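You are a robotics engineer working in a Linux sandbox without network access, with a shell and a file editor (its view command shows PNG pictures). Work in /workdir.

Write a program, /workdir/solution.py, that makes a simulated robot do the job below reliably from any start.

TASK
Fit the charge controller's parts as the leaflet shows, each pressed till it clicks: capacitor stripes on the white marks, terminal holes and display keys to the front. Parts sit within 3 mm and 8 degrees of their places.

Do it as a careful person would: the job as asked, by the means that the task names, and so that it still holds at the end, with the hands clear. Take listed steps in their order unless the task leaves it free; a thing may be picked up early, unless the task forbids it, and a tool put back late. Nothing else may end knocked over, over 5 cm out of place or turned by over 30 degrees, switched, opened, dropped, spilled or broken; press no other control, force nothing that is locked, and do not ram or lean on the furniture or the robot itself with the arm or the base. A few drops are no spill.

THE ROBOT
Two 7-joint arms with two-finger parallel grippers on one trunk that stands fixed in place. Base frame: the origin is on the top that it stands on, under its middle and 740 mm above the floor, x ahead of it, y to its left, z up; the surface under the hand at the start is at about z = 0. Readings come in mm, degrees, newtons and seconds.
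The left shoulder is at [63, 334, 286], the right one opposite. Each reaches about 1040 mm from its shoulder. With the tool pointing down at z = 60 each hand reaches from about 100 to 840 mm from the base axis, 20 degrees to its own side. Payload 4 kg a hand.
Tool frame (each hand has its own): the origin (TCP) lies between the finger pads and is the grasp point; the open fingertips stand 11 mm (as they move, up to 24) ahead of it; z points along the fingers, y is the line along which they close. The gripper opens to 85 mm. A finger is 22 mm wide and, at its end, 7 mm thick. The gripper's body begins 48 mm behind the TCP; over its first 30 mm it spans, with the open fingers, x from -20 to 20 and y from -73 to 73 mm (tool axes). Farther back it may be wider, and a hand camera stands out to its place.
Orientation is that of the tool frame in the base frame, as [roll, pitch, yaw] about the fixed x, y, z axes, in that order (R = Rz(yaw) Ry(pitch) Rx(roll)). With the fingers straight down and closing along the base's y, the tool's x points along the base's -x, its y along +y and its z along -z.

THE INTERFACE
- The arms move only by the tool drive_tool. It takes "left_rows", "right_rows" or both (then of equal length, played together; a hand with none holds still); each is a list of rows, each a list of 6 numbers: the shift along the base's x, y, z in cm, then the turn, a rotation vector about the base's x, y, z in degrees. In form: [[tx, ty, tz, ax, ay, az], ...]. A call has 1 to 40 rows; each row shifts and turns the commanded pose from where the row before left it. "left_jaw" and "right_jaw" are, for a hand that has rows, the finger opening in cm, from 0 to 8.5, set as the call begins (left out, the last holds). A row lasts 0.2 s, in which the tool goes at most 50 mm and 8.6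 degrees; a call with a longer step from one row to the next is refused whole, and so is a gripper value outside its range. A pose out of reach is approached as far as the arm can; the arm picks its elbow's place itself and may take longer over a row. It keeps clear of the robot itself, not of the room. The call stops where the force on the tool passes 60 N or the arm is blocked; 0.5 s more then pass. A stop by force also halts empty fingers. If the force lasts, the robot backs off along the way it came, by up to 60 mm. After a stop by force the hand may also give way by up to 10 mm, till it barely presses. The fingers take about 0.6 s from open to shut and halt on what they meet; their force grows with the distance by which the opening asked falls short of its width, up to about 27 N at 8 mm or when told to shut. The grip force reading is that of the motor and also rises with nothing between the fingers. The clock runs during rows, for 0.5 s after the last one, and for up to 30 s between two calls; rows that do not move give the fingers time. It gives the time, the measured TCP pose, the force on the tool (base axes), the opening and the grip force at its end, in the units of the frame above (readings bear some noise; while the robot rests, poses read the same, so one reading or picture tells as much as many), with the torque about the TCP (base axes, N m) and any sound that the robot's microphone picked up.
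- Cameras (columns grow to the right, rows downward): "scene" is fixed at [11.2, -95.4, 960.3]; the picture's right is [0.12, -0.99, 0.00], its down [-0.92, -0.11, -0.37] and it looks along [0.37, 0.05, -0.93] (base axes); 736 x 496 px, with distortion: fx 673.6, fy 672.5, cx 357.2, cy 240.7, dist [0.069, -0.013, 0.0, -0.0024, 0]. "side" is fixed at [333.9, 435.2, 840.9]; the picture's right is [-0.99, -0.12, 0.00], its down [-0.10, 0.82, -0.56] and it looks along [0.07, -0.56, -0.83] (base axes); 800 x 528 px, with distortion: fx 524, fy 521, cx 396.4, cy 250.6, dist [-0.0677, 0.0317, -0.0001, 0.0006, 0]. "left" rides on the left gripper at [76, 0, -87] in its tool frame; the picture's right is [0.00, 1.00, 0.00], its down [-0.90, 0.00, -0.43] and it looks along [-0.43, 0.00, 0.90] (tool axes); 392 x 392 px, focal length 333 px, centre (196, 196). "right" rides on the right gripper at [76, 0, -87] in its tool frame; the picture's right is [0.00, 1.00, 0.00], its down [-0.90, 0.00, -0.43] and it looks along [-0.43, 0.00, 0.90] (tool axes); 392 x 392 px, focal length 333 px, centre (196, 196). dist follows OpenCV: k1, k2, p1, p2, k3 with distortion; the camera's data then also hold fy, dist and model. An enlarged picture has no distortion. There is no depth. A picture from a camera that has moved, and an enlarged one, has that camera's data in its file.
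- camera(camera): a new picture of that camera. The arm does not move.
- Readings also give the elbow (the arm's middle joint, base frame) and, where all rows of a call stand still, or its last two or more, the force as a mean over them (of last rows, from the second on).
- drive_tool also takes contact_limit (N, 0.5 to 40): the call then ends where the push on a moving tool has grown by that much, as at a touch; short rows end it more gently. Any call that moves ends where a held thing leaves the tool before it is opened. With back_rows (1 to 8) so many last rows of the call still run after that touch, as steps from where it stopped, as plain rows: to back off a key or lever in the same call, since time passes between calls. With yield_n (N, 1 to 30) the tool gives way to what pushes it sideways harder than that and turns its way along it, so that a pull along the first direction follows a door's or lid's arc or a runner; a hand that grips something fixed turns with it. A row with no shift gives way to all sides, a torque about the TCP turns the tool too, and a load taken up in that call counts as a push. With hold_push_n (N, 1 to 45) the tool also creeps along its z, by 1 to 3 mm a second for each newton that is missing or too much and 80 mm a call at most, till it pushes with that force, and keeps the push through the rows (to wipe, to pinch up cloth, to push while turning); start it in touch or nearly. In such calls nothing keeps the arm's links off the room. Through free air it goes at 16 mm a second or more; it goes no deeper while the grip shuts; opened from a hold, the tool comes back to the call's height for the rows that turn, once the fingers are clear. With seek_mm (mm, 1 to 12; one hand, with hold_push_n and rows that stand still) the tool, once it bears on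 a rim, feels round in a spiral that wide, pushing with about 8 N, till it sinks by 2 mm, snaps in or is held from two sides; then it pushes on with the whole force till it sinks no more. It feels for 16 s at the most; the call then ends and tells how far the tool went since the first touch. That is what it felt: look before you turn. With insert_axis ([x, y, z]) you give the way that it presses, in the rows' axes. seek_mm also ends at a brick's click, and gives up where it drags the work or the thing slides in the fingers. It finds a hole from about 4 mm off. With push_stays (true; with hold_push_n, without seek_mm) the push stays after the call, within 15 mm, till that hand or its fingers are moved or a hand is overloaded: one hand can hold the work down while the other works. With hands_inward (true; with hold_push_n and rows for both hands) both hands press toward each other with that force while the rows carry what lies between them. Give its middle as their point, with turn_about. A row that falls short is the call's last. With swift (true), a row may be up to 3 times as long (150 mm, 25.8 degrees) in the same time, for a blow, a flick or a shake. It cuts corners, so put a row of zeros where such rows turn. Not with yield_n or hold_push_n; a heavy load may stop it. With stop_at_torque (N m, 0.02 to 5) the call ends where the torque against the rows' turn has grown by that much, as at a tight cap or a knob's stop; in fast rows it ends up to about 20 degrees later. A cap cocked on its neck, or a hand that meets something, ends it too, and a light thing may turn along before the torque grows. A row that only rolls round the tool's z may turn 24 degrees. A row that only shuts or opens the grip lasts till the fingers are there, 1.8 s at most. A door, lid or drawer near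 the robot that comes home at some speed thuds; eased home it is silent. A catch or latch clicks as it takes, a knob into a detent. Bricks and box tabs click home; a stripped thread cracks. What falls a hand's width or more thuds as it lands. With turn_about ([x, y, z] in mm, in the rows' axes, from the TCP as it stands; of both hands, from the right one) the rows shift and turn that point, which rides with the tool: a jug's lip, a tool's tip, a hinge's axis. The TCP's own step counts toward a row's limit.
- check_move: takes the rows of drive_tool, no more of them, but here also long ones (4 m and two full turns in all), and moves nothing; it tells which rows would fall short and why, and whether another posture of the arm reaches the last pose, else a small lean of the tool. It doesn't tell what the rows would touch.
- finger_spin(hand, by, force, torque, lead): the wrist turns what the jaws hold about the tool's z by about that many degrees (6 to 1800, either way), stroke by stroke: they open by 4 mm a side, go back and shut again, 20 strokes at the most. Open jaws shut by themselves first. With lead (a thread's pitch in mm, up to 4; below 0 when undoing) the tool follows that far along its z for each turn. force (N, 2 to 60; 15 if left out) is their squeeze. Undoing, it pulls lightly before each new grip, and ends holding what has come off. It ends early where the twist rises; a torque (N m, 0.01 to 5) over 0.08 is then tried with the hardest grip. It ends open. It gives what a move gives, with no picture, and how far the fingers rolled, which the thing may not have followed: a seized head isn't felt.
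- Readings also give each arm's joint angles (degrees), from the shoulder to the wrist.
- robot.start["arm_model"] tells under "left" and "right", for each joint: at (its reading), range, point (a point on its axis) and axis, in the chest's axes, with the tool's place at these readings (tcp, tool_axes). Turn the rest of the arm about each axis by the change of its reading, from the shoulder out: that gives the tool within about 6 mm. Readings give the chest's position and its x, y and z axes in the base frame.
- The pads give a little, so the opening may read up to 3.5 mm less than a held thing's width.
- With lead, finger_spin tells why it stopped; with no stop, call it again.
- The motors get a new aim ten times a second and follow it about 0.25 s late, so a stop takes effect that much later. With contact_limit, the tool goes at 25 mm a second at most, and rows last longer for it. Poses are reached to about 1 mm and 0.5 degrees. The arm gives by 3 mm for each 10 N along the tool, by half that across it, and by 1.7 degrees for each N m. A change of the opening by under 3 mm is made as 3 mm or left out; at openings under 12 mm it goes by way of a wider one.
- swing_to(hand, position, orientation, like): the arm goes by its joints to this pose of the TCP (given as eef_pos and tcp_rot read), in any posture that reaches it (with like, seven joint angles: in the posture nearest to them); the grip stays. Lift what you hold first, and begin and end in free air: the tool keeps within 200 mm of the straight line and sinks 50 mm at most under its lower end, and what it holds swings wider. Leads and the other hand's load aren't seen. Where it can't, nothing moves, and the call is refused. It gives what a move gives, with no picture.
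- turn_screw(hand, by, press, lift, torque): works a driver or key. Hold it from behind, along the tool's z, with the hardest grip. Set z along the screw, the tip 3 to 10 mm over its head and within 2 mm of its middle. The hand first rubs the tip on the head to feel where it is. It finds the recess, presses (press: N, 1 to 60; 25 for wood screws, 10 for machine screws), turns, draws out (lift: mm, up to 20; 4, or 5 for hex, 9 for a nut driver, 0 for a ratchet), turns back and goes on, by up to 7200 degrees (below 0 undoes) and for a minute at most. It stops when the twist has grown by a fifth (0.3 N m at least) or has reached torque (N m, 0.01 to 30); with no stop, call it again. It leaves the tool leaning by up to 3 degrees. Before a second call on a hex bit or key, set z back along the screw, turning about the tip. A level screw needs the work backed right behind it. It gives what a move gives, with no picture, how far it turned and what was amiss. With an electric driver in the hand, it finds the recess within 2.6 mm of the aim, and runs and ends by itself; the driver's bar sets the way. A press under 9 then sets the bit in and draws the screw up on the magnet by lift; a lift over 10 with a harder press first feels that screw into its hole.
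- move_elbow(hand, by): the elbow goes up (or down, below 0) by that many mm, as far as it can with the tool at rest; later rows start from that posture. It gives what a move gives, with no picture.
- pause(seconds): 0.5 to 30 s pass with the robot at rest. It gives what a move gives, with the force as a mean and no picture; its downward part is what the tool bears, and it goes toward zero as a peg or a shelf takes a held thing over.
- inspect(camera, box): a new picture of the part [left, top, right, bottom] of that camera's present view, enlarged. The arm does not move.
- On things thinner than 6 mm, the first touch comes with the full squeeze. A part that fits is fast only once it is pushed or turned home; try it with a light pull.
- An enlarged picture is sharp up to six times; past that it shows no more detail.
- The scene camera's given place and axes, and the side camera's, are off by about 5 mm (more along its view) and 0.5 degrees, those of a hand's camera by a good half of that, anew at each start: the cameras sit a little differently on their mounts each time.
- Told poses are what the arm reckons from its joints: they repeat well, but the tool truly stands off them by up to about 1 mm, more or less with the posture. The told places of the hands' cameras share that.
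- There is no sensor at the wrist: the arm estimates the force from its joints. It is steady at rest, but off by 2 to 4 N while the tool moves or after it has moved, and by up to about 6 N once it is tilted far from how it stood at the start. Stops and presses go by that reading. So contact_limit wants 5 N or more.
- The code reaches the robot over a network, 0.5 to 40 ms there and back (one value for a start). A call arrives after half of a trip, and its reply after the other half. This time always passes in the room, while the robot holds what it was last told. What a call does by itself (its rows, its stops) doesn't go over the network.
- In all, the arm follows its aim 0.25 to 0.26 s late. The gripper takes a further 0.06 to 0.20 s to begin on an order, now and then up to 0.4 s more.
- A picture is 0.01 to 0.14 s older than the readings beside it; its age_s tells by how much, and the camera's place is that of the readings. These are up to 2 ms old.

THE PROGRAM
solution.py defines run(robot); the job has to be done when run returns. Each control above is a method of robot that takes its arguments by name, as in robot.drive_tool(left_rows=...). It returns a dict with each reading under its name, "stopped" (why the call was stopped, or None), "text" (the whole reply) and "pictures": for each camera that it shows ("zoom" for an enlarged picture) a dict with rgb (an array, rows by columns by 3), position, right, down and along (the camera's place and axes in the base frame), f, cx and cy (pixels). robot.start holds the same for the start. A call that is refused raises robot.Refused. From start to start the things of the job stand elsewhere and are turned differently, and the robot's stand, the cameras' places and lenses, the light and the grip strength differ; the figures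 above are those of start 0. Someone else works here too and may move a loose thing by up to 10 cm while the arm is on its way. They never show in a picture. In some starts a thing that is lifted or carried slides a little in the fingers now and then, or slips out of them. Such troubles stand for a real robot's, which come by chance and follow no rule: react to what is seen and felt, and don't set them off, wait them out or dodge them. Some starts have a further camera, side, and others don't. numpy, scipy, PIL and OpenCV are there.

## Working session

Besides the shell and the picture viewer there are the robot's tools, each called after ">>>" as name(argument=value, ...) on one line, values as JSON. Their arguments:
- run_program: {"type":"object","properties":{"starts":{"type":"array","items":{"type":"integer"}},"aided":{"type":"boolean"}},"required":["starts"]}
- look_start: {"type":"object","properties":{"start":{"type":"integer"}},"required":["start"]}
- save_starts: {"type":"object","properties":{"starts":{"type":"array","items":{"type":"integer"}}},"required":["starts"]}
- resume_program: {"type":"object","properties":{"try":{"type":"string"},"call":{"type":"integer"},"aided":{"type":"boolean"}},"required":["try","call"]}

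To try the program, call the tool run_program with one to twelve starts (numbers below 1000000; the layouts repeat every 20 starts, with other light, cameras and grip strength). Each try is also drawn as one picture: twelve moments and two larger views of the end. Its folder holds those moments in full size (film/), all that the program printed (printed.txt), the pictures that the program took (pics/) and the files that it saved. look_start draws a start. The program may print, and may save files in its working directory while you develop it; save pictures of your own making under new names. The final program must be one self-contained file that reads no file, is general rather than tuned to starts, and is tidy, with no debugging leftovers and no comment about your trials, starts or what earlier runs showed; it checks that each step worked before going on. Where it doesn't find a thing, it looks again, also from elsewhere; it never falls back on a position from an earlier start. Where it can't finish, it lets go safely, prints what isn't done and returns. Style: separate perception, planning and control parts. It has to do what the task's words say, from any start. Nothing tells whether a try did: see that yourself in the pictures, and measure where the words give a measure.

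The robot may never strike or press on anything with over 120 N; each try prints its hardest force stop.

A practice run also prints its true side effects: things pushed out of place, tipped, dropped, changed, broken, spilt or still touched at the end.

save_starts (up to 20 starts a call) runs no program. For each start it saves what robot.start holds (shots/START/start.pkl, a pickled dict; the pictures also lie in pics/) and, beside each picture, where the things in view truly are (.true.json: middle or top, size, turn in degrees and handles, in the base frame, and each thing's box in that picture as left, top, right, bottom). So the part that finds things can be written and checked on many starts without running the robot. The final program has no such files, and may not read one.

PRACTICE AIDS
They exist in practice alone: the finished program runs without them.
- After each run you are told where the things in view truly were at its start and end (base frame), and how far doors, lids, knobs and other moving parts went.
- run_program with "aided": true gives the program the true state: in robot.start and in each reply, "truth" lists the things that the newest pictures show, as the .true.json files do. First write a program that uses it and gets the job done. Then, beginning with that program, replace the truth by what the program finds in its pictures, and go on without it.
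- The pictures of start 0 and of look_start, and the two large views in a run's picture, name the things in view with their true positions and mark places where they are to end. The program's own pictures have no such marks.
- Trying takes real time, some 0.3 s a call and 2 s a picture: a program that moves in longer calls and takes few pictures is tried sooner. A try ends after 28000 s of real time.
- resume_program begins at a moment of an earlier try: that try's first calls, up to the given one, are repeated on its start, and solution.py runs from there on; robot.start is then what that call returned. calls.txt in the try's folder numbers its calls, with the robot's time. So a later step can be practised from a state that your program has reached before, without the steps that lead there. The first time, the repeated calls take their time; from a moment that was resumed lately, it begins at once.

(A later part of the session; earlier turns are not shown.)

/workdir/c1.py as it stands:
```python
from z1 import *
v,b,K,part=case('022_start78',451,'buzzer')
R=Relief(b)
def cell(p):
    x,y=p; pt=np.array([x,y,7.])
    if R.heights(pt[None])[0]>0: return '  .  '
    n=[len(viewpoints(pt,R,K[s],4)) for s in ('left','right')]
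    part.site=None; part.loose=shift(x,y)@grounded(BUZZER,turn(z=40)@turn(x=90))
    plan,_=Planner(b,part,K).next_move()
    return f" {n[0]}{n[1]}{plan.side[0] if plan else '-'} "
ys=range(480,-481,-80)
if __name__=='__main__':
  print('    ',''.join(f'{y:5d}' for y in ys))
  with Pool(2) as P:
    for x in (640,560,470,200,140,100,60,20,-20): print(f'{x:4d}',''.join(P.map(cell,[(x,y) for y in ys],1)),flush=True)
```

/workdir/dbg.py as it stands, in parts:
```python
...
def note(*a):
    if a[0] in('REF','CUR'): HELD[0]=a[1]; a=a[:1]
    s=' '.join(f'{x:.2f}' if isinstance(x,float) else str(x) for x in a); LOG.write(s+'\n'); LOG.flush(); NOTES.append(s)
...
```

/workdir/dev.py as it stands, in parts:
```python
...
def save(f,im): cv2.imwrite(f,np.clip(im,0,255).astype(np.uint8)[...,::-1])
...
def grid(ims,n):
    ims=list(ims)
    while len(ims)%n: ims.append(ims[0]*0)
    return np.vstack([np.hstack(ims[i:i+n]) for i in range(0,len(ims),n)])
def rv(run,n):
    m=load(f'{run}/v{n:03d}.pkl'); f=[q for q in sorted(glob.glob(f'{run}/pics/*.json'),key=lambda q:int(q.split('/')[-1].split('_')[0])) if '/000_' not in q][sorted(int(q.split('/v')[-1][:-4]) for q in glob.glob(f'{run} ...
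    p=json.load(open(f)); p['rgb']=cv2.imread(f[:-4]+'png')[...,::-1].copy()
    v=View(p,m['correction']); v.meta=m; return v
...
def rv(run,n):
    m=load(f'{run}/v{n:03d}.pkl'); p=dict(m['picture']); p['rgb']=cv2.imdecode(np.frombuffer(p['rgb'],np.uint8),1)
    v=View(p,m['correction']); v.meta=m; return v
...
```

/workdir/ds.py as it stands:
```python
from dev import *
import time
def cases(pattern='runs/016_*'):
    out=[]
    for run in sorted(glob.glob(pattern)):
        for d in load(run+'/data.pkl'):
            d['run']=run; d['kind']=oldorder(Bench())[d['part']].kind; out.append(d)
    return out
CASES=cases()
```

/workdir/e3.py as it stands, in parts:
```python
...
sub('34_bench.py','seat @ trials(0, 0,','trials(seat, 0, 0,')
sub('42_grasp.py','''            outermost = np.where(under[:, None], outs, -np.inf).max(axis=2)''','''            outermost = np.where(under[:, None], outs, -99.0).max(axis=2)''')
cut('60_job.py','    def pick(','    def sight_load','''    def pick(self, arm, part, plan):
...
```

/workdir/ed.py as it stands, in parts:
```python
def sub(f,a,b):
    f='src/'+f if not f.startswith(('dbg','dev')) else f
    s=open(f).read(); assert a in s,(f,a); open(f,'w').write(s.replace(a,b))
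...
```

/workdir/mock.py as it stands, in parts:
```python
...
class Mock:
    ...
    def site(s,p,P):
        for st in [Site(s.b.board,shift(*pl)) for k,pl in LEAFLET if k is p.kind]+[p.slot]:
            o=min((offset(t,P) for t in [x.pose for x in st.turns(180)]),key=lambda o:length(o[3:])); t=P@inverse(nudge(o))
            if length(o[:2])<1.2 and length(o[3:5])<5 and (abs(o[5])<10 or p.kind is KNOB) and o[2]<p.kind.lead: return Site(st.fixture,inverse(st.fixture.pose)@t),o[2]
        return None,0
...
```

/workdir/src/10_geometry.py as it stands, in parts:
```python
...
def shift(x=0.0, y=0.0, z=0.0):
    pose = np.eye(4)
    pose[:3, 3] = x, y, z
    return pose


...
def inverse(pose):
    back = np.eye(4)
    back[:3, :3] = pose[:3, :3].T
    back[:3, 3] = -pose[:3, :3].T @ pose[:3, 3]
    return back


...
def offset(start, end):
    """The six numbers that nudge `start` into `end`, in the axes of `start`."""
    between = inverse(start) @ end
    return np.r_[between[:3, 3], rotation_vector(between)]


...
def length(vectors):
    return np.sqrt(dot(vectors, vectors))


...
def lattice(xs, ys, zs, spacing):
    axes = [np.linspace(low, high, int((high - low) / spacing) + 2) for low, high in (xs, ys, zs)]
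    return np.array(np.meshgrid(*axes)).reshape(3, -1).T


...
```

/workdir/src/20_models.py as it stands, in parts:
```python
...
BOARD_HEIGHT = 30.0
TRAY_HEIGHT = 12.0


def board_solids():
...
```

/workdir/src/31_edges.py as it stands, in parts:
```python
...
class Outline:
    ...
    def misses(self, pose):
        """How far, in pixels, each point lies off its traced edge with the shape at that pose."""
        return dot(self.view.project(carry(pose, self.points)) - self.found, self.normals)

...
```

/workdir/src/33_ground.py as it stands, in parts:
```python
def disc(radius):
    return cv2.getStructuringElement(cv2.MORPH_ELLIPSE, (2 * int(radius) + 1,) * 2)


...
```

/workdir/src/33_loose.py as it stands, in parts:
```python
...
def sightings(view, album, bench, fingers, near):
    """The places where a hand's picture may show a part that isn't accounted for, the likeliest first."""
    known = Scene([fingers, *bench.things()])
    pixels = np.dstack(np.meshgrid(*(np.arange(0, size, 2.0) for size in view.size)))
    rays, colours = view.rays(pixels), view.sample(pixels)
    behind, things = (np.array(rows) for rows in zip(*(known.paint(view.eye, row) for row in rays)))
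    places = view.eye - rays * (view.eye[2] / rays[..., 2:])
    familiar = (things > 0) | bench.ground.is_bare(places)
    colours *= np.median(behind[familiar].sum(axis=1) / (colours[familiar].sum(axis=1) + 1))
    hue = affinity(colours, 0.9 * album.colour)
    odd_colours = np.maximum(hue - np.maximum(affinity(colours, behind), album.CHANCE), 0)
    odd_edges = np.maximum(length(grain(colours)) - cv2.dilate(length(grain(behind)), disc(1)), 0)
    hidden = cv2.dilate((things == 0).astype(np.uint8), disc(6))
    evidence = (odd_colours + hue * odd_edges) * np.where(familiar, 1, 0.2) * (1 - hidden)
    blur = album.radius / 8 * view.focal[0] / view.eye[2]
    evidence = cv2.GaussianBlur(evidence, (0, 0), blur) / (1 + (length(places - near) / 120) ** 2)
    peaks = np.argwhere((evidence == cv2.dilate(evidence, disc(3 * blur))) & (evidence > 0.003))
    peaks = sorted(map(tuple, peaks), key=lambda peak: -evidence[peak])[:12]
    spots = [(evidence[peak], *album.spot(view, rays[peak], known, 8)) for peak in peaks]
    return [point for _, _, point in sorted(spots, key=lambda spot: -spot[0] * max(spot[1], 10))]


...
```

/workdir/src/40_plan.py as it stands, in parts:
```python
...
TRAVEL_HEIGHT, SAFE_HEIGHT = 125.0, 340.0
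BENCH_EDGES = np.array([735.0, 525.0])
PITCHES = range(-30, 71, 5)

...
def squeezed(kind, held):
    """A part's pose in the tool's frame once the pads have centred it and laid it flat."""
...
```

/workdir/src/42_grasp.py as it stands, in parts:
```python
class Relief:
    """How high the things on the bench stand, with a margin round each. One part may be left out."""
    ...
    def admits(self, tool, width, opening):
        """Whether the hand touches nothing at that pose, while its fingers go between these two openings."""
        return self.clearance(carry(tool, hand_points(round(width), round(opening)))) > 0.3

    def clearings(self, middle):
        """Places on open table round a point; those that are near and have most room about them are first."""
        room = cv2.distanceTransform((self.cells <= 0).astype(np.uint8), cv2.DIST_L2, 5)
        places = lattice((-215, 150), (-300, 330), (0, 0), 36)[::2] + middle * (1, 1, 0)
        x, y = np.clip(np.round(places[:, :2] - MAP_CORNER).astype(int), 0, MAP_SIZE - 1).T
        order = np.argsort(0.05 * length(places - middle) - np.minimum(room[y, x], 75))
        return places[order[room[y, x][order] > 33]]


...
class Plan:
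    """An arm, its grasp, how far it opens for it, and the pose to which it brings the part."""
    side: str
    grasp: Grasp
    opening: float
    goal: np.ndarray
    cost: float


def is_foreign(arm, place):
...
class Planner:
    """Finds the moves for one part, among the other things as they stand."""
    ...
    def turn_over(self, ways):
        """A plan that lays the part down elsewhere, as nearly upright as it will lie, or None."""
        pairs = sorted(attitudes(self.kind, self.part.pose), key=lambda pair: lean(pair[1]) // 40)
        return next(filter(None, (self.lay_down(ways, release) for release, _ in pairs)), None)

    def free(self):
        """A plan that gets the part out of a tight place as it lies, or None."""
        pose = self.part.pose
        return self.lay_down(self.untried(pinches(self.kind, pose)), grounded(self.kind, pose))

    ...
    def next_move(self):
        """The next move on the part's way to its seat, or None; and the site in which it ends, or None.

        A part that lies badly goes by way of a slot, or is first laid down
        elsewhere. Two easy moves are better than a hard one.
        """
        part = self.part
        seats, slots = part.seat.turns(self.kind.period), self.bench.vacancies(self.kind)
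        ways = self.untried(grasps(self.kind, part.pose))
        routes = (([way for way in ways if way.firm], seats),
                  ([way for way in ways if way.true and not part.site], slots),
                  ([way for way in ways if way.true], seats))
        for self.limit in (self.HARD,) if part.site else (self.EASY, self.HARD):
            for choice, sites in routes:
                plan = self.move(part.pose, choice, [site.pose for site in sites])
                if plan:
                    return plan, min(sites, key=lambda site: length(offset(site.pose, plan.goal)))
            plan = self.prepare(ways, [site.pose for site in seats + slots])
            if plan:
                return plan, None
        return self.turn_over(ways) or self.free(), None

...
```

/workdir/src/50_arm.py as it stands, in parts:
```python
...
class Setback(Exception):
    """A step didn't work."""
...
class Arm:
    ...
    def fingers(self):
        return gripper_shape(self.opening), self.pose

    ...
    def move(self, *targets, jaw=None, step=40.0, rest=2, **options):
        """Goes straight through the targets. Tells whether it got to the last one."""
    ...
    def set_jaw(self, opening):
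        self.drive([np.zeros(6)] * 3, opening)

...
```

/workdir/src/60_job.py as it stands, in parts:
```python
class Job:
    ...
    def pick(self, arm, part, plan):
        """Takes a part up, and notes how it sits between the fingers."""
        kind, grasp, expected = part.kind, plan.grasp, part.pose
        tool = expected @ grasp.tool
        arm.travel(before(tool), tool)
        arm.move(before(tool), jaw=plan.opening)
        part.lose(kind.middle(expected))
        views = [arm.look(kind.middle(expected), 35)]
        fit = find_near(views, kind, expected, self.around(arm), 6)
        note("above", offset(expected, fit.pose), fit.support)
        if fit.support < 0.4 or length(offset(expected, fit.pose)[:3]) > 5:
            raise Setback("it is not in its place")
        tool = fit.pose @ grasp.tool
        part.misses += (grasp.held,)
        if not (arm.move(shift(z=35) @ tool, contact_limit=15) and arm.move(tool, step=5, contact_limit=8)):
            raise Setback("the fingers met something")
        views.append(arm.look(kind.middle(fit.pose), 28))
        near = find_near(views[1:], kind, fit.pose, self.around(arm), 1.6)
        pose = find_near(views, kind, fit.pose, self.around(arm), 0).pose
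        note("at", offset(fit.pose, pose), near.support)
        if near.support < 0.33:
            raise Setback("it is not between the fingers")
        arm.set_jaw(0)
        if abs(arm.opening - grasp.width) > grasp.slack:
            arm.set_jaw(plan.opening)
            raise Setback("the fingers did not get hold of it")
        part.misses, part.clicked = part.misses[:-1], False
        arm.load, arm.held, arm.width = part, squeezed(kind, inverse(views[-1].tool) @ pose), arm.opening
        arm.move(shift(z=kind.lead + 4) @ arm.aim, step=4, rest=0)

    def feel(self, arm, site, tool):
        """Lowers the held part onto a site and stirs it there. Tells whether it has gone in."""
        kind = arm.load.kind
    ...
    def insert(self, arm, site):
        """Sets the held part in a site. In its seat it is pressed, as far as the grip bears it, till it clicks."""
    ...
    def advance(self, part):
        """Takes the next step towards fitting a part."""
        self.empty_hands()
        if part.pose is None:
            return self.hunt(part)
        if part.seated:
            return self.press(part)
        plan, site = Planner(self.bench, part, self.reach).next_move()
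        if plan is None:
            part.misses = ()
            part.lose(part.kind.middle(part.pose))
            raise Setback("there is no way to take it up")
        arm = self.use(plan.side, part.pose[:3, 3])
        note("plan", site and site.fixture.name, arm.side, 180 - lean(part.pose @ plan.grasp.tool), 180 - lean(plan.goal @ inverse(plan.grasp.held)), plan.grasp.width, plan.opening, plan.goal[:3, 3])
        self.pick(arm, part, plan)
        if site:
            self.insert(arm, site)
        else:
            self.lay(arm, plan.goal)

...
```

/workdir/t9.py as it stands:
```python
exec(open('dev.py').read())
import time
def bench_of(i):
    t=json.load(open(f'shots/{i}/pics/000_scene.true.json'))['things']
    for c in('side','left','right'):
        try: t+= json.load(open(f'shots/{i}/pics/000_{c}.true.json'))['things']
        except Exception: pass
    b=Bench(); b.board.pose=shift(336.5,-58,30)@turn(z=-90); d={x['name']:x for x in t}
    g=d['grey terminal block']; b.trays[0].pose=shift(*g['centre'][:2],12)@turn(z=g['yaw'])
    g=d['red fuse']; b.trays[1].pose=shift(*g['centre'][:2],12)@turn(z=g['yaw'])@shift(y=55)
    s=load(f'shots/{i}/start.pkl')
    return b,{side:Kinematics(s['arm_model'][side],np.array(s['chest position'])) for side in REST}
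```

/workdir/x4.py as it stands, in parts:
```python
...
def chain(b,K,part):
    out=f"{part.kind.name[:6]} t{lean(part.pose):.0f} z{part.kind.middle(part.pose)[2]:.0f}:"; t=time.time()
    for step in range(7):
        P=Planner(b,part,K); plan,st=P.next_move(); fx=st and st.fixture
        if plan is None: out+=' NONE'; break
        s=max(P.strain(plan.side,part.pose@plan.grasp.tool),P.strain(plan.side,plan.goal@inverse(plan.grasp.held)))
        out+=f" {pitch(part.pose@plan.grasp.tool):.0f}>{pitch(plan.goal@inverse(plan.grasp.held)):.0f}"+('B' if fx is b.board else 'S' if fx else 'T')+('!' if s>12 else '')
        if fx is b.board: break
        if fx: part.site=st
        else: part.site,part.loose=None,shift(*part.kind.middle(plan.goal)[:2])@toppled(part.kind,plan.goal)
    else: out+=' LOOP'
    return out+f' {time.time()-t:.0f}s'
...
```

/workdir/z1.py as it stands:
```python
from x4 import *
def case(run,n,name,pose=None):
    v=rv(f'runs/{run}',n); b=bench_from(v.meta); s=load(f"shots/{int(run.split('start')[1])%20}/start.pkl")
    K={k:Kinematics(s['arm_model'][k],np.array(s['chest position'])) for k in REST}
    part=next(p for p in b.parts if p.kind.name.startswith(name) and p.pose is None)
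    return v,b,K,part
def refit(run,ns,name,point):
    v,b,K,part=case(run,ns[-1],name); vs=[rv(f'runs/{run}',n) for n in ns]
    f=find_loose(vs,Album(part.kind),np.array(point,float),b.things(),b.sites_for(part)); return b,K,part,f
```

```bash
cd /workdir; export OMP_NUM_THREADS=1 OPENBLAS_NUM_THREADS=1; cat > w3.py <<'E'
exec(open('dev.py').read())
ims=[]
for a in sys.argv[1:]:
    run,n=a.split(':'); v=rv('runs/'+run,int(n)); ims.append(cv2.resize(np.clip(v.rgb*1.2,0,255),(380,380),interpolation=cv2.INTER_CUBIC))
save('pics/a.png',grid(ims,4))
E
python3 w3.py 022_start79:210 022_start84:176 022_start84:179 022_start85:204 022_start85:317 022_start85:320 022_start88:1124 022_start88:1127; grep -A14 "^plan.*" runs/022_start79/log.txt | grep -B14 -A3 "#20[5-9] " | cut -c1-150 | tail -12; sed -n '/#210 /,/^plan/p' runs/022_start79/log.txt | grep -v "#" | cut -c1-150; grep -A60 "not between" runs/022_start85/log.txt | grep "^loose\|^plan" | cut -c1-120
```

```text
   #202 375.4 r [316.1, -334.5, 40.1] [179.9, 0.0, 63.9] F[-0.5, -1.1, 0.8] op 28.8/0.0 E-341.8 {'contact_limit': 8}  
   #203 inspect right aim-cam [ 0.04 -0.32 -0.07  0.05  0.01  0.02] bias [ 0.62 -0.7  -0.83]
at [-0.18  0.2   0.48  0.    0.    0.03] 0.84
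   #204 376.9 r [316.1, -334.5, 40.1] [179.9, 0.0, 63.9] F[-0.7, -1.0, 1.0] op 16.8/35.4 E-341.8 {'right_jaw': 0.0}  
   #205 378.2 r [316.6, -334.8, 52.5] [179.9, 0.0, 63.9] F[-0.6, -0.9, -0.1] op 16.8/35.5 E-342.0   
   #206 379.3 r [316.4, -334.5, 125.8] [179.9, 0.0, 63.9] F[0.2, -0.9, -0.2] op 16.8/35.3 E-341.0   
   #207 381.8 r [296.3, -141.8, 125.8] [-179.9, -0.3, 90.0] F[0.0, -2.0, 0.1] op 13.1/29.9 E-266.9 SWING to [ 295.9 -141.6  125.9] like [ 39.  17.   0
   #208 382.9 r [295.8, -141.7, 86.9] [-179.9, -0.2, 90.0] F[-0.3, -0.5, 0.0] op 13.1/30.1 E-238.8   
   #209 camera right aim-cam [-0.    0.5   0.13  0.04 -0.04 -0.02] bias [ 0.69 -0.75 -0.85]
--
plan board right 0.00 1.15 16.60 28.71 [ 296.32 -142.39   40.46]
   #243 470.7 r [243.6, -190.6, 173.5] [179.8, -0.1, -2.0] F[0.1, -1.6, 0.8] op 85.1/0.1 E-328.0 SWING to [ 243.7 -190.4  173.7] like [ 38.   2.  -0. 
hand [ 0.   -0.    0.02  0.    0.   -0.  ] 0.10
TROUBLE it has turned in the fingers
laid -4.15
fixture right tray [ 0.02  0.22  0.02 -0.01 -0.    0.02] 0.83
fixture board [-1.84  0.94  0.12  0.    0.01 -0.09] 0.78
fixture left tray [-0.15 -0.33  0.01  0.   -0.   -0.04] 0.84
sighting [190.56 -38.36  10.44]
loose [191.04 -39.03   7.43] 1.22 85.80 0.86 1.00 0.69 0.82 0.07
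plan board right 0.00 1.15 16.60 28.71 [ 296.32 -142.39   40.46]
loose [ 241.81 -345.69   19.96] 14.44 2.28 0.02 0.99 0.05 0.69 0.74
loose [  83.72 -300.47    4.29] 107.96 -74.47 0.14 1.00 0.35 0.65 0.06
loose [ 302.92 -304.71   19.27] 0.85 83.83 0.85 1.00 0.63 0.73 0.73
plan board right 5.00 4.49 16.60 28.77 [ 295.68 -142.88   40.45]
```

View /workdir/pics/a.png

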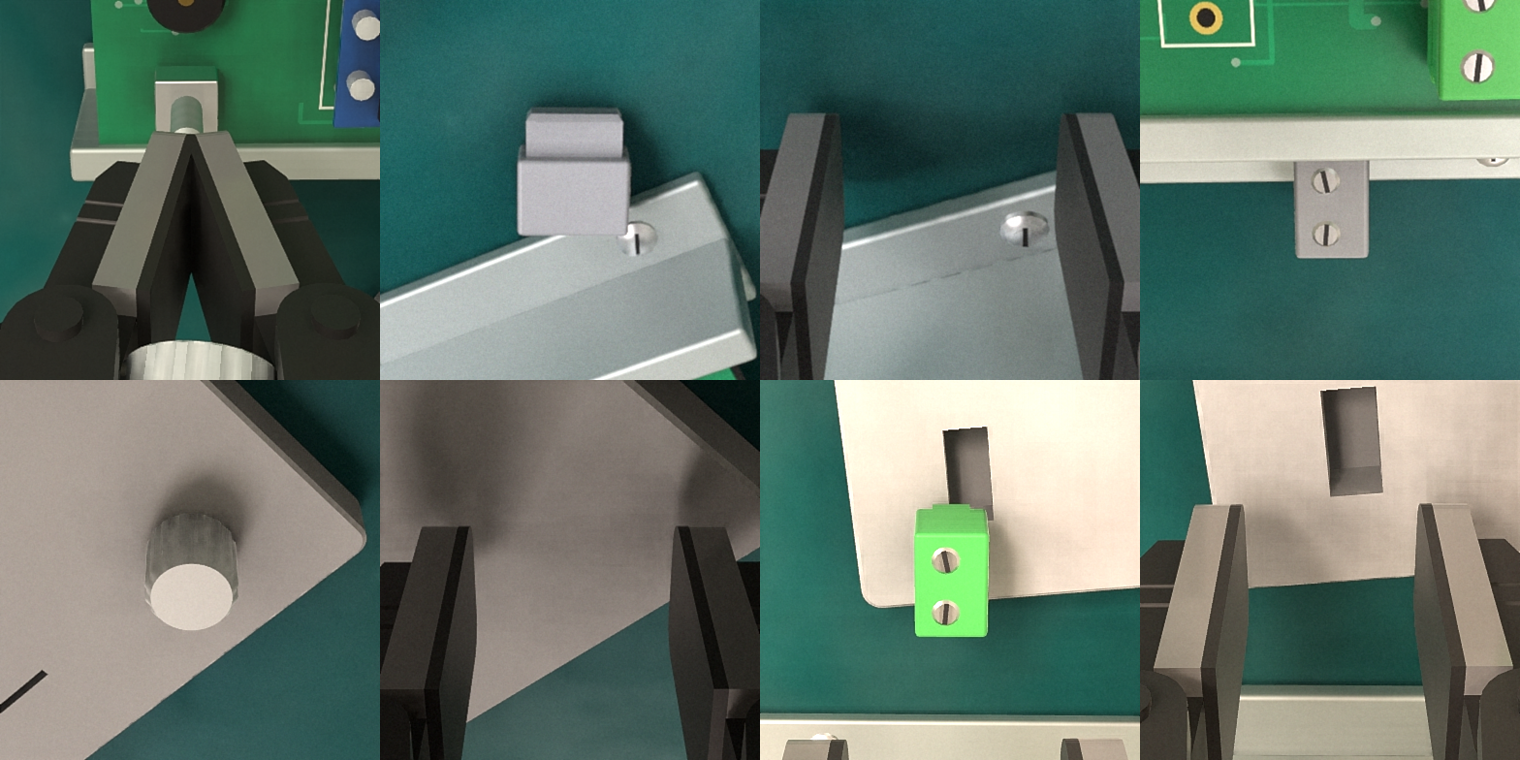

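```bash
cd /workdir; export OMP_NUM_THREADS=1 OPENBLAS_NUM_THREADS=1; cp -r src src_022; cat ed.py; cat > e1.py <<'E'
from ed import *
sub('60_job','''        arm.set_jaw(0)
        if abs(arm.opening - grasp.width) > grasp.slack:
            arm.set_jaw(plan.opening)
            raise Setback("the fingers did not get hold of it")
        part.misses, part.clicked = part.misses[:-1], False
        arm.load, arm.held, arm.width = part, squeezed(kind, inverse(views[-1].tool) @ pose), arm.opening
        arm.move(shift(z=kind.lead + 4) @ arm.aim, step=4, rest=0)
''','''        arm.set_jaw(0)
        anyhow = plan.site is None and arm.opening > 0.8 and Relief(self.bench).admits(tool, 0, plan.opening)
        if abs(arm.opening - grasp.width) > grasp.slack and not anyhow:
            arm.set_jaw(plan.opening)
            raise Setback("the fingers did not get hold of it")
        arm.load, arm.held, arm.width = part, squeezed(kind, inverse(views[-1].tool) @ pose), arm.opening
        part.clicked = False
        arm.move(shift(z=kind.lead + 4) @ arm.aim, step=4, rest=0)
        part.misses = ()
''')
sub('60_job','''        """Takes a part up, and notes how it sits between the fingers."""''','''        """Takes a part up, and notes how it sits between the fingers. If it is only to be laid down, any hold will do."""''')
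sub('60_job','plan, site = Planner(self.bench, part, self.reach).next_move()','plan = Planner(self.bench, part, self.reach).next_move()')
sub('60_job','note("plan", site and site.fixture.name','note("plan", plan.site and plan.site.fixture.name')
sub('60_job','''        if site:
            self.insert(arm, site)''','''        if plan.site:
            self.insert(arm, plan.site)''')
sub('42_grasp','''    """An arm, its grasp, how far it opens for it, and the pose to which it brings the part."""''','''    """An arm, its grasp, how far it opens for it, and the pose to which it brings the part: in a site or on the table."""''')
sub('42_grasp','''    goal: np.ndarray
    cost: float
''','''    goal: np.ndarray
    cost: float
    site: Site = None
''')
sub('42_grasp','''"""The next move on the part's way to its seat, or None; and the site in which it ends, or None.''','''"""The next move on the part's way to its seat, or None.''')
sub('42_grasp','''return plan, min(sites, key=lambda site: length(offset(site.pose, plan.goal)))''','''return replace(plan, site=min(sites, key=lambda site: length(offset(site.pose, plan.goal))))''')
sub('42_grasp','''                return plan, None
        return self.turn_over(ways) or self.free(), None''','''                return plan
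        return self.turn_over(ways) or self.free()''')
sub('42_grasp','''lattice((-215, 150), (-300, 330), (0, 0), 36)[::2]''','''lattice((-150, 150), (-300, 330), (0, 0), 34)[::2]''')
sub('33_loose','''    hidden = cv2.dilate((things == 0).astype(np.uint8), disc(6))
''','''    beyond = (places[..., 0] < 50) | (np.abs(places[..., :2]) > BENCH_EDGES).any(axis=2)
    hidden = cv2.dilate((things == 0).astype(np.uint8), disc(6)) | beyond
''')
sub('40_plan','BENCH_EDGES = np.array([735.0, 525.0])\n','')
sub('20_models','TRAY_HEIGHT = 12.0\n','TRAY_HEIGHT = 12.0\nBENCH_EDGES = np.array([735.0, 525.0])\n')
E
python3 e1.py; sed -i 's/plan,st=P.next_move(); fx=st and st.fixture/plan=P.next_move(); st=plan and plan.site; fx=st and st.fixture/' x4.py; sed -i 's/plan,_=Planner/plan=Planner/' c1.py; time python3 x4.py
```

```text
def sub(f,a,b):
    f='src/'+f if not f.startswith(('dbg','dev')) else f
    s=open(f).read(); assert a in s,(f,a); open(f,'w').write(s.replace(a,b))
def cut(f,a,b,new):
    f='src/'+f if not f.startswith(('dbg','dev')) else f
    s=open(f).read(); i=s.index(a); j=s.index(b,i) if b else len(s); open(f,'w').write(s[:i]+new+s[j:])Traceback (most recent call last):
  File "/workdir/e1.py", line 2, in <module>
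    sub('60_job','''        arm.set_jaw(0)
    ~~~^^^^^^^^^^^^^^^^^^^^^^^^^^^^^^^^^^^
            if abs(arm.opening - grasp.width) > grasp.slack:
            ^^^^^^^^^^^^^^^^^^^^^^^^^^^^^^^^^^^^^^^^^^^^^^^^
    ...<13 lines>...
            part.misses = ()
            ^^^^^^^^^^^^^^^^
    ''')
    ^^^^
  File "/workdir/ed.py", line 3, in sub
    s=open(f).read(); assert a in s,(f,a); open(f,'w').write(s.replace(a,b))
      ~~~~^^^
FileNotFoundError: [Errno 2] No such file or directory: 'src/60_job'
multiprocessing.pool.RemoteTraceback: 
"""
Traceback (most recent call last):
  File "/workdir/x4.py", line 29, in one
    return f'{i} '+chain(*world(i))
                   ~~~~~^^^^^^^^^^^
  File "/workdir/x4.py", line 18, in chain
    P=Planner(b,part,K); plan=P.next_move(); st=plan and plan.site; fx=st and st.fixture
                                                         ^^^^^^^^^
AttributeError: 'tuple' object has no attribute 'site'
"""

The above exception was the direct cause of the following exception:

Traceback (most recent call last):
  File "/workdir/x4.py", line 34, in <module>
    for k,r in enumerate(filter(None,P.imap(one,ids,1))): print(f"{r:46}",end="\n" if k%3==2 else "",flush=True)
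               ~~~~~~~~~^^^^^^^^^^^^^^^^^^^^^^^^^^^^^^^^
AttributeError: 'tuple' object has no attribute 'site'

real	0m6.225s
user	0m11.123s
sys	0m0.148s
```

```bash
cd /workdir; export OMP_NUM_THREADS=1 OPENBLAS_NUM_THREADS=1; sed -i "s#f='src/'+f if not f.startswith(('dbg','dev')) else f#f='src/'+f.removesuffix('.py')+'.py' if not f.startswith(('dbg','dev')) else f#" ed.py; python3 e1.py && (python3 x4.py > x4.out 2>&1 &) ; sleep 1; cat src/*.py dbg.py > solution.py; time python3 mock.py 5 | tail -5
```

```text
All parts are fitted.
clicked 16 rim 0 calls 389 refused 0
[]
real	1m34.916s
user	0m59.934s
sys	0m1.552s
```

```bash
cd /workdir; while pgrep -f x4.py >/dev/null; do sleep 5; done; cat x4.out | tr -s ' ' | cut -c1-150
```

```text
0 red fu t88 z22: -20>-22T 60>-30B 11s 1 green t179 z7: 50>-10T 60>-30B 42s 2 blue t t1 z27: 0>-0B 0s 
3 ring c t89 z13: 60>-30B 1s 4 heat s t0 z43: 0>-0B 1s 5 heat s t90 z12: -0>0T -30>60S -0>-0B 24s 
6 capaci t90 z21: 0>-0T 60>-30S 0>0B 14s 7 capaci t90 z21: -0>-0T 60>-30B 8s 8 capaci t11 z19: 5>-6S 0>-0B 6s 
9 red fu t87 z14: -10>-10T! 60>-30B 15s 10 buzzer t92 z5: -30>45T -20>13S -5>-5B 36s 11 grey t t178 z6: -30>60T! -30>60T 0>0B 57s 
12 blue t t0 z26: -10>-10B 1s 13 ring c t107 z24: 50>33T 60>-30B 8s 14 capaci t179 z15: -30>45T -30>60B 82s 
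16 yellow t87 z33: 0>-3T 65>-25S 0>-0B 2s 17 green t92 z10: 0>2T 60>-30B 6s 18 grey t t90 z22: -5>-5T 60>-30B 8s 
19 menu k t2 z18: 0>-0B 1s 20 relay t90 z6: -0>0T 65>-25B 6s 21 heat s t90 z8: 65>-25B 7s 
22 heat s t101 z13: -5>6T -30>60S 0>0B 12s 23 capaci t89 z8: 5>-6T 60>-30B 6s 24 yellow t87 z14: -15>-16T 65>-25S -0>-0B 2s 
25 green t1 z54: 0>0B 0s 26 blue t t1 z14: 0>-1B 0s 27 relay t109 z17: 15>-4T 60>-30B 6s 
28 relay t147 z17: -30>30T 0>-0T 60>-30B 40s 29 ring c t89 z24: -30>59S -0>-0B 1s 30 heat s t180 z12: 50>-10T 60>-30B 40s 
31 capaci t90 z8: 0>0T 60>-30S -0>0B 9s 32 capaci t90 z8: -0>0T 60>-30B 6s 33 buzzer t37 z19: -0>37S 0>0B 2s 
34 displa t180 z3: -10>65T! 40>40T 70>-28S -5>-5B 13s35 green t1 z27: -0>0B 0s 36 blue t t0 z69: -0>-1B 0s 
37 relay t90 z18: 0>-0T 60>-30S -0>-0B 6s 38 capaci t90 z9: 0>-0T 60>-30S -0>-0B 10s 39 capaci t90 z21: -0>-0T 60>-30B 6s 
40 capaci t89 z9: -5>-5T 60>-30S 0>-0B 11s 41 red fu t91 z13: -10>50T 65>-25S -20>-20B 12s42 yellow t91 z3: 0>1T 65>-25S -0>-0B 1s 
43 buzzer t90 z6: -20>-25T 65>-25S -10>-10B 5s44 displa t23 z21: -10>13B 0s 45 grey t t89 z7: -0>-1T 60>-30S -0>-0B 6s 
46 menu k t1 z18: -0>-0B 1s 47 relay t91 z37: -0>1T 65>-25B 6s 48 ring c t89 z24: -20>-21T 60>-30B 10s 
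49 heat s t0 z24: 0>-0B 1s 50 heat s t163 z14: -25>50T -30>-30T 60>-30B 69s51 capaci t179 z15: 50>-25T -30>60S -0>-0B 74s
52 capaci t91 z21: 10>9T 60>-30B 5s 53 red fu t91 z2: 5>5T 60>-30B 1s 54 buzzer t132 z7: 10>70T! -15>-15T! 60>-30T -0>0B 26s
55 displa t8 z9: -5>3B 0s 56 grey t t1 z27: -0>-1B 0s 57 menu k t1 z7: -5>-6B 2s 
58 relay t90 z38: -0>-0T 60>-30S -0>0B 7s 59 relay t90 z36: 0>-0T 65>-25B 6s 60 ring c t93 z6: -20>-23T 65>-32S 0>-0B 3s 
61 heat s t0 z24: 0>0B 1s 62 heat s t91 z8: -20>-19T 60>-30S -20>-20B 10s63 capaci t90 z39: -0>-0T -30>60S -0>-0B 9s 
64 yellow t91 z32: -30>-29T 65>-25S -20>-20B 2s65 buzzer t90 z6: -30>-30T 65>-25S -10>-10B 5s66 green t89 z6: -5>-6T 60>-30B 4s 
67 grey t t91 z40: 0>1T 60>-30B 7s 68 menu k t91 z7: -15>-16T 60>-30B 7s 69 relay t90 z18: -0>-0T 60>-30S 0>-0B 6s 
70 heat s t166 z15: -15>60T -30>60S -0>0B 16s 71 capaci t90 z8: 15>15T 60>-30B 7s 72 capaci t106 z12: -15>1T -30>60S -0>0B 8s 
73 red fu t95 z14: -5>55T 60>-30B 16s 74 buzzer t179 z34: 50>-25T -20>55T 5>38S -20>-20B 90s75 displa t168 z6: -15>45T -5>55T 5>-19B 52s 
76 grey t t1 z27: 0>-1B 0s 77 blue t t1 z15: 0>0B 0s 78 menu k t1 z6: -0>-1B 2s 
79 relay t90 z7: -0>0T 60>-30S 0>-0B 8s 80 ring c t98 z39: -5>-3T 65>-32S 0>-0B 2s 81 heat s t1 z24: -0>1B 1s 
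82 heat s t90 z23: -20>-20T 60>-30B 18s 83 capaci t91 z9: -10>-11T 60>-30S -0>-0B 10s 84 red fu t180 z5: 60>-30T 60>-30B 7s 
85 yellow t91 z2: 0>-1T 65>-25S 0>0B 9s 86 buzzer t92 z5: -15>60T 0>-0B 22s 87 displa t19 z9: -15>-15T 5>-19B 19s 
88 green t1 z54: -0>-1B 0s 89 blue t t92 z36: -5>-7T 60>-30S -0>0B 6s 90 menu k t1 z18: -15>-15B 3s 
91 relay t23 z26: 5>-18S 0>0B 3s 92 ring c t66 z41: -15>-15T 5>5T 65>-32S 0>0B 26s93 capaci t90 z9: -20>-20T 60>-30S -0>0B 10s 
94 capaci t91 z9: -30>61S 0>0B 4s 95 capaci t90 z7: 0>0T 60>-30B 7s 
```

```bash
cd /workdir; cat src/*.py dbg.py inj.py > solution.py; python3 -c "import ast;ast.parse(open('solution.py').read())"
```

```text
(no output)
```

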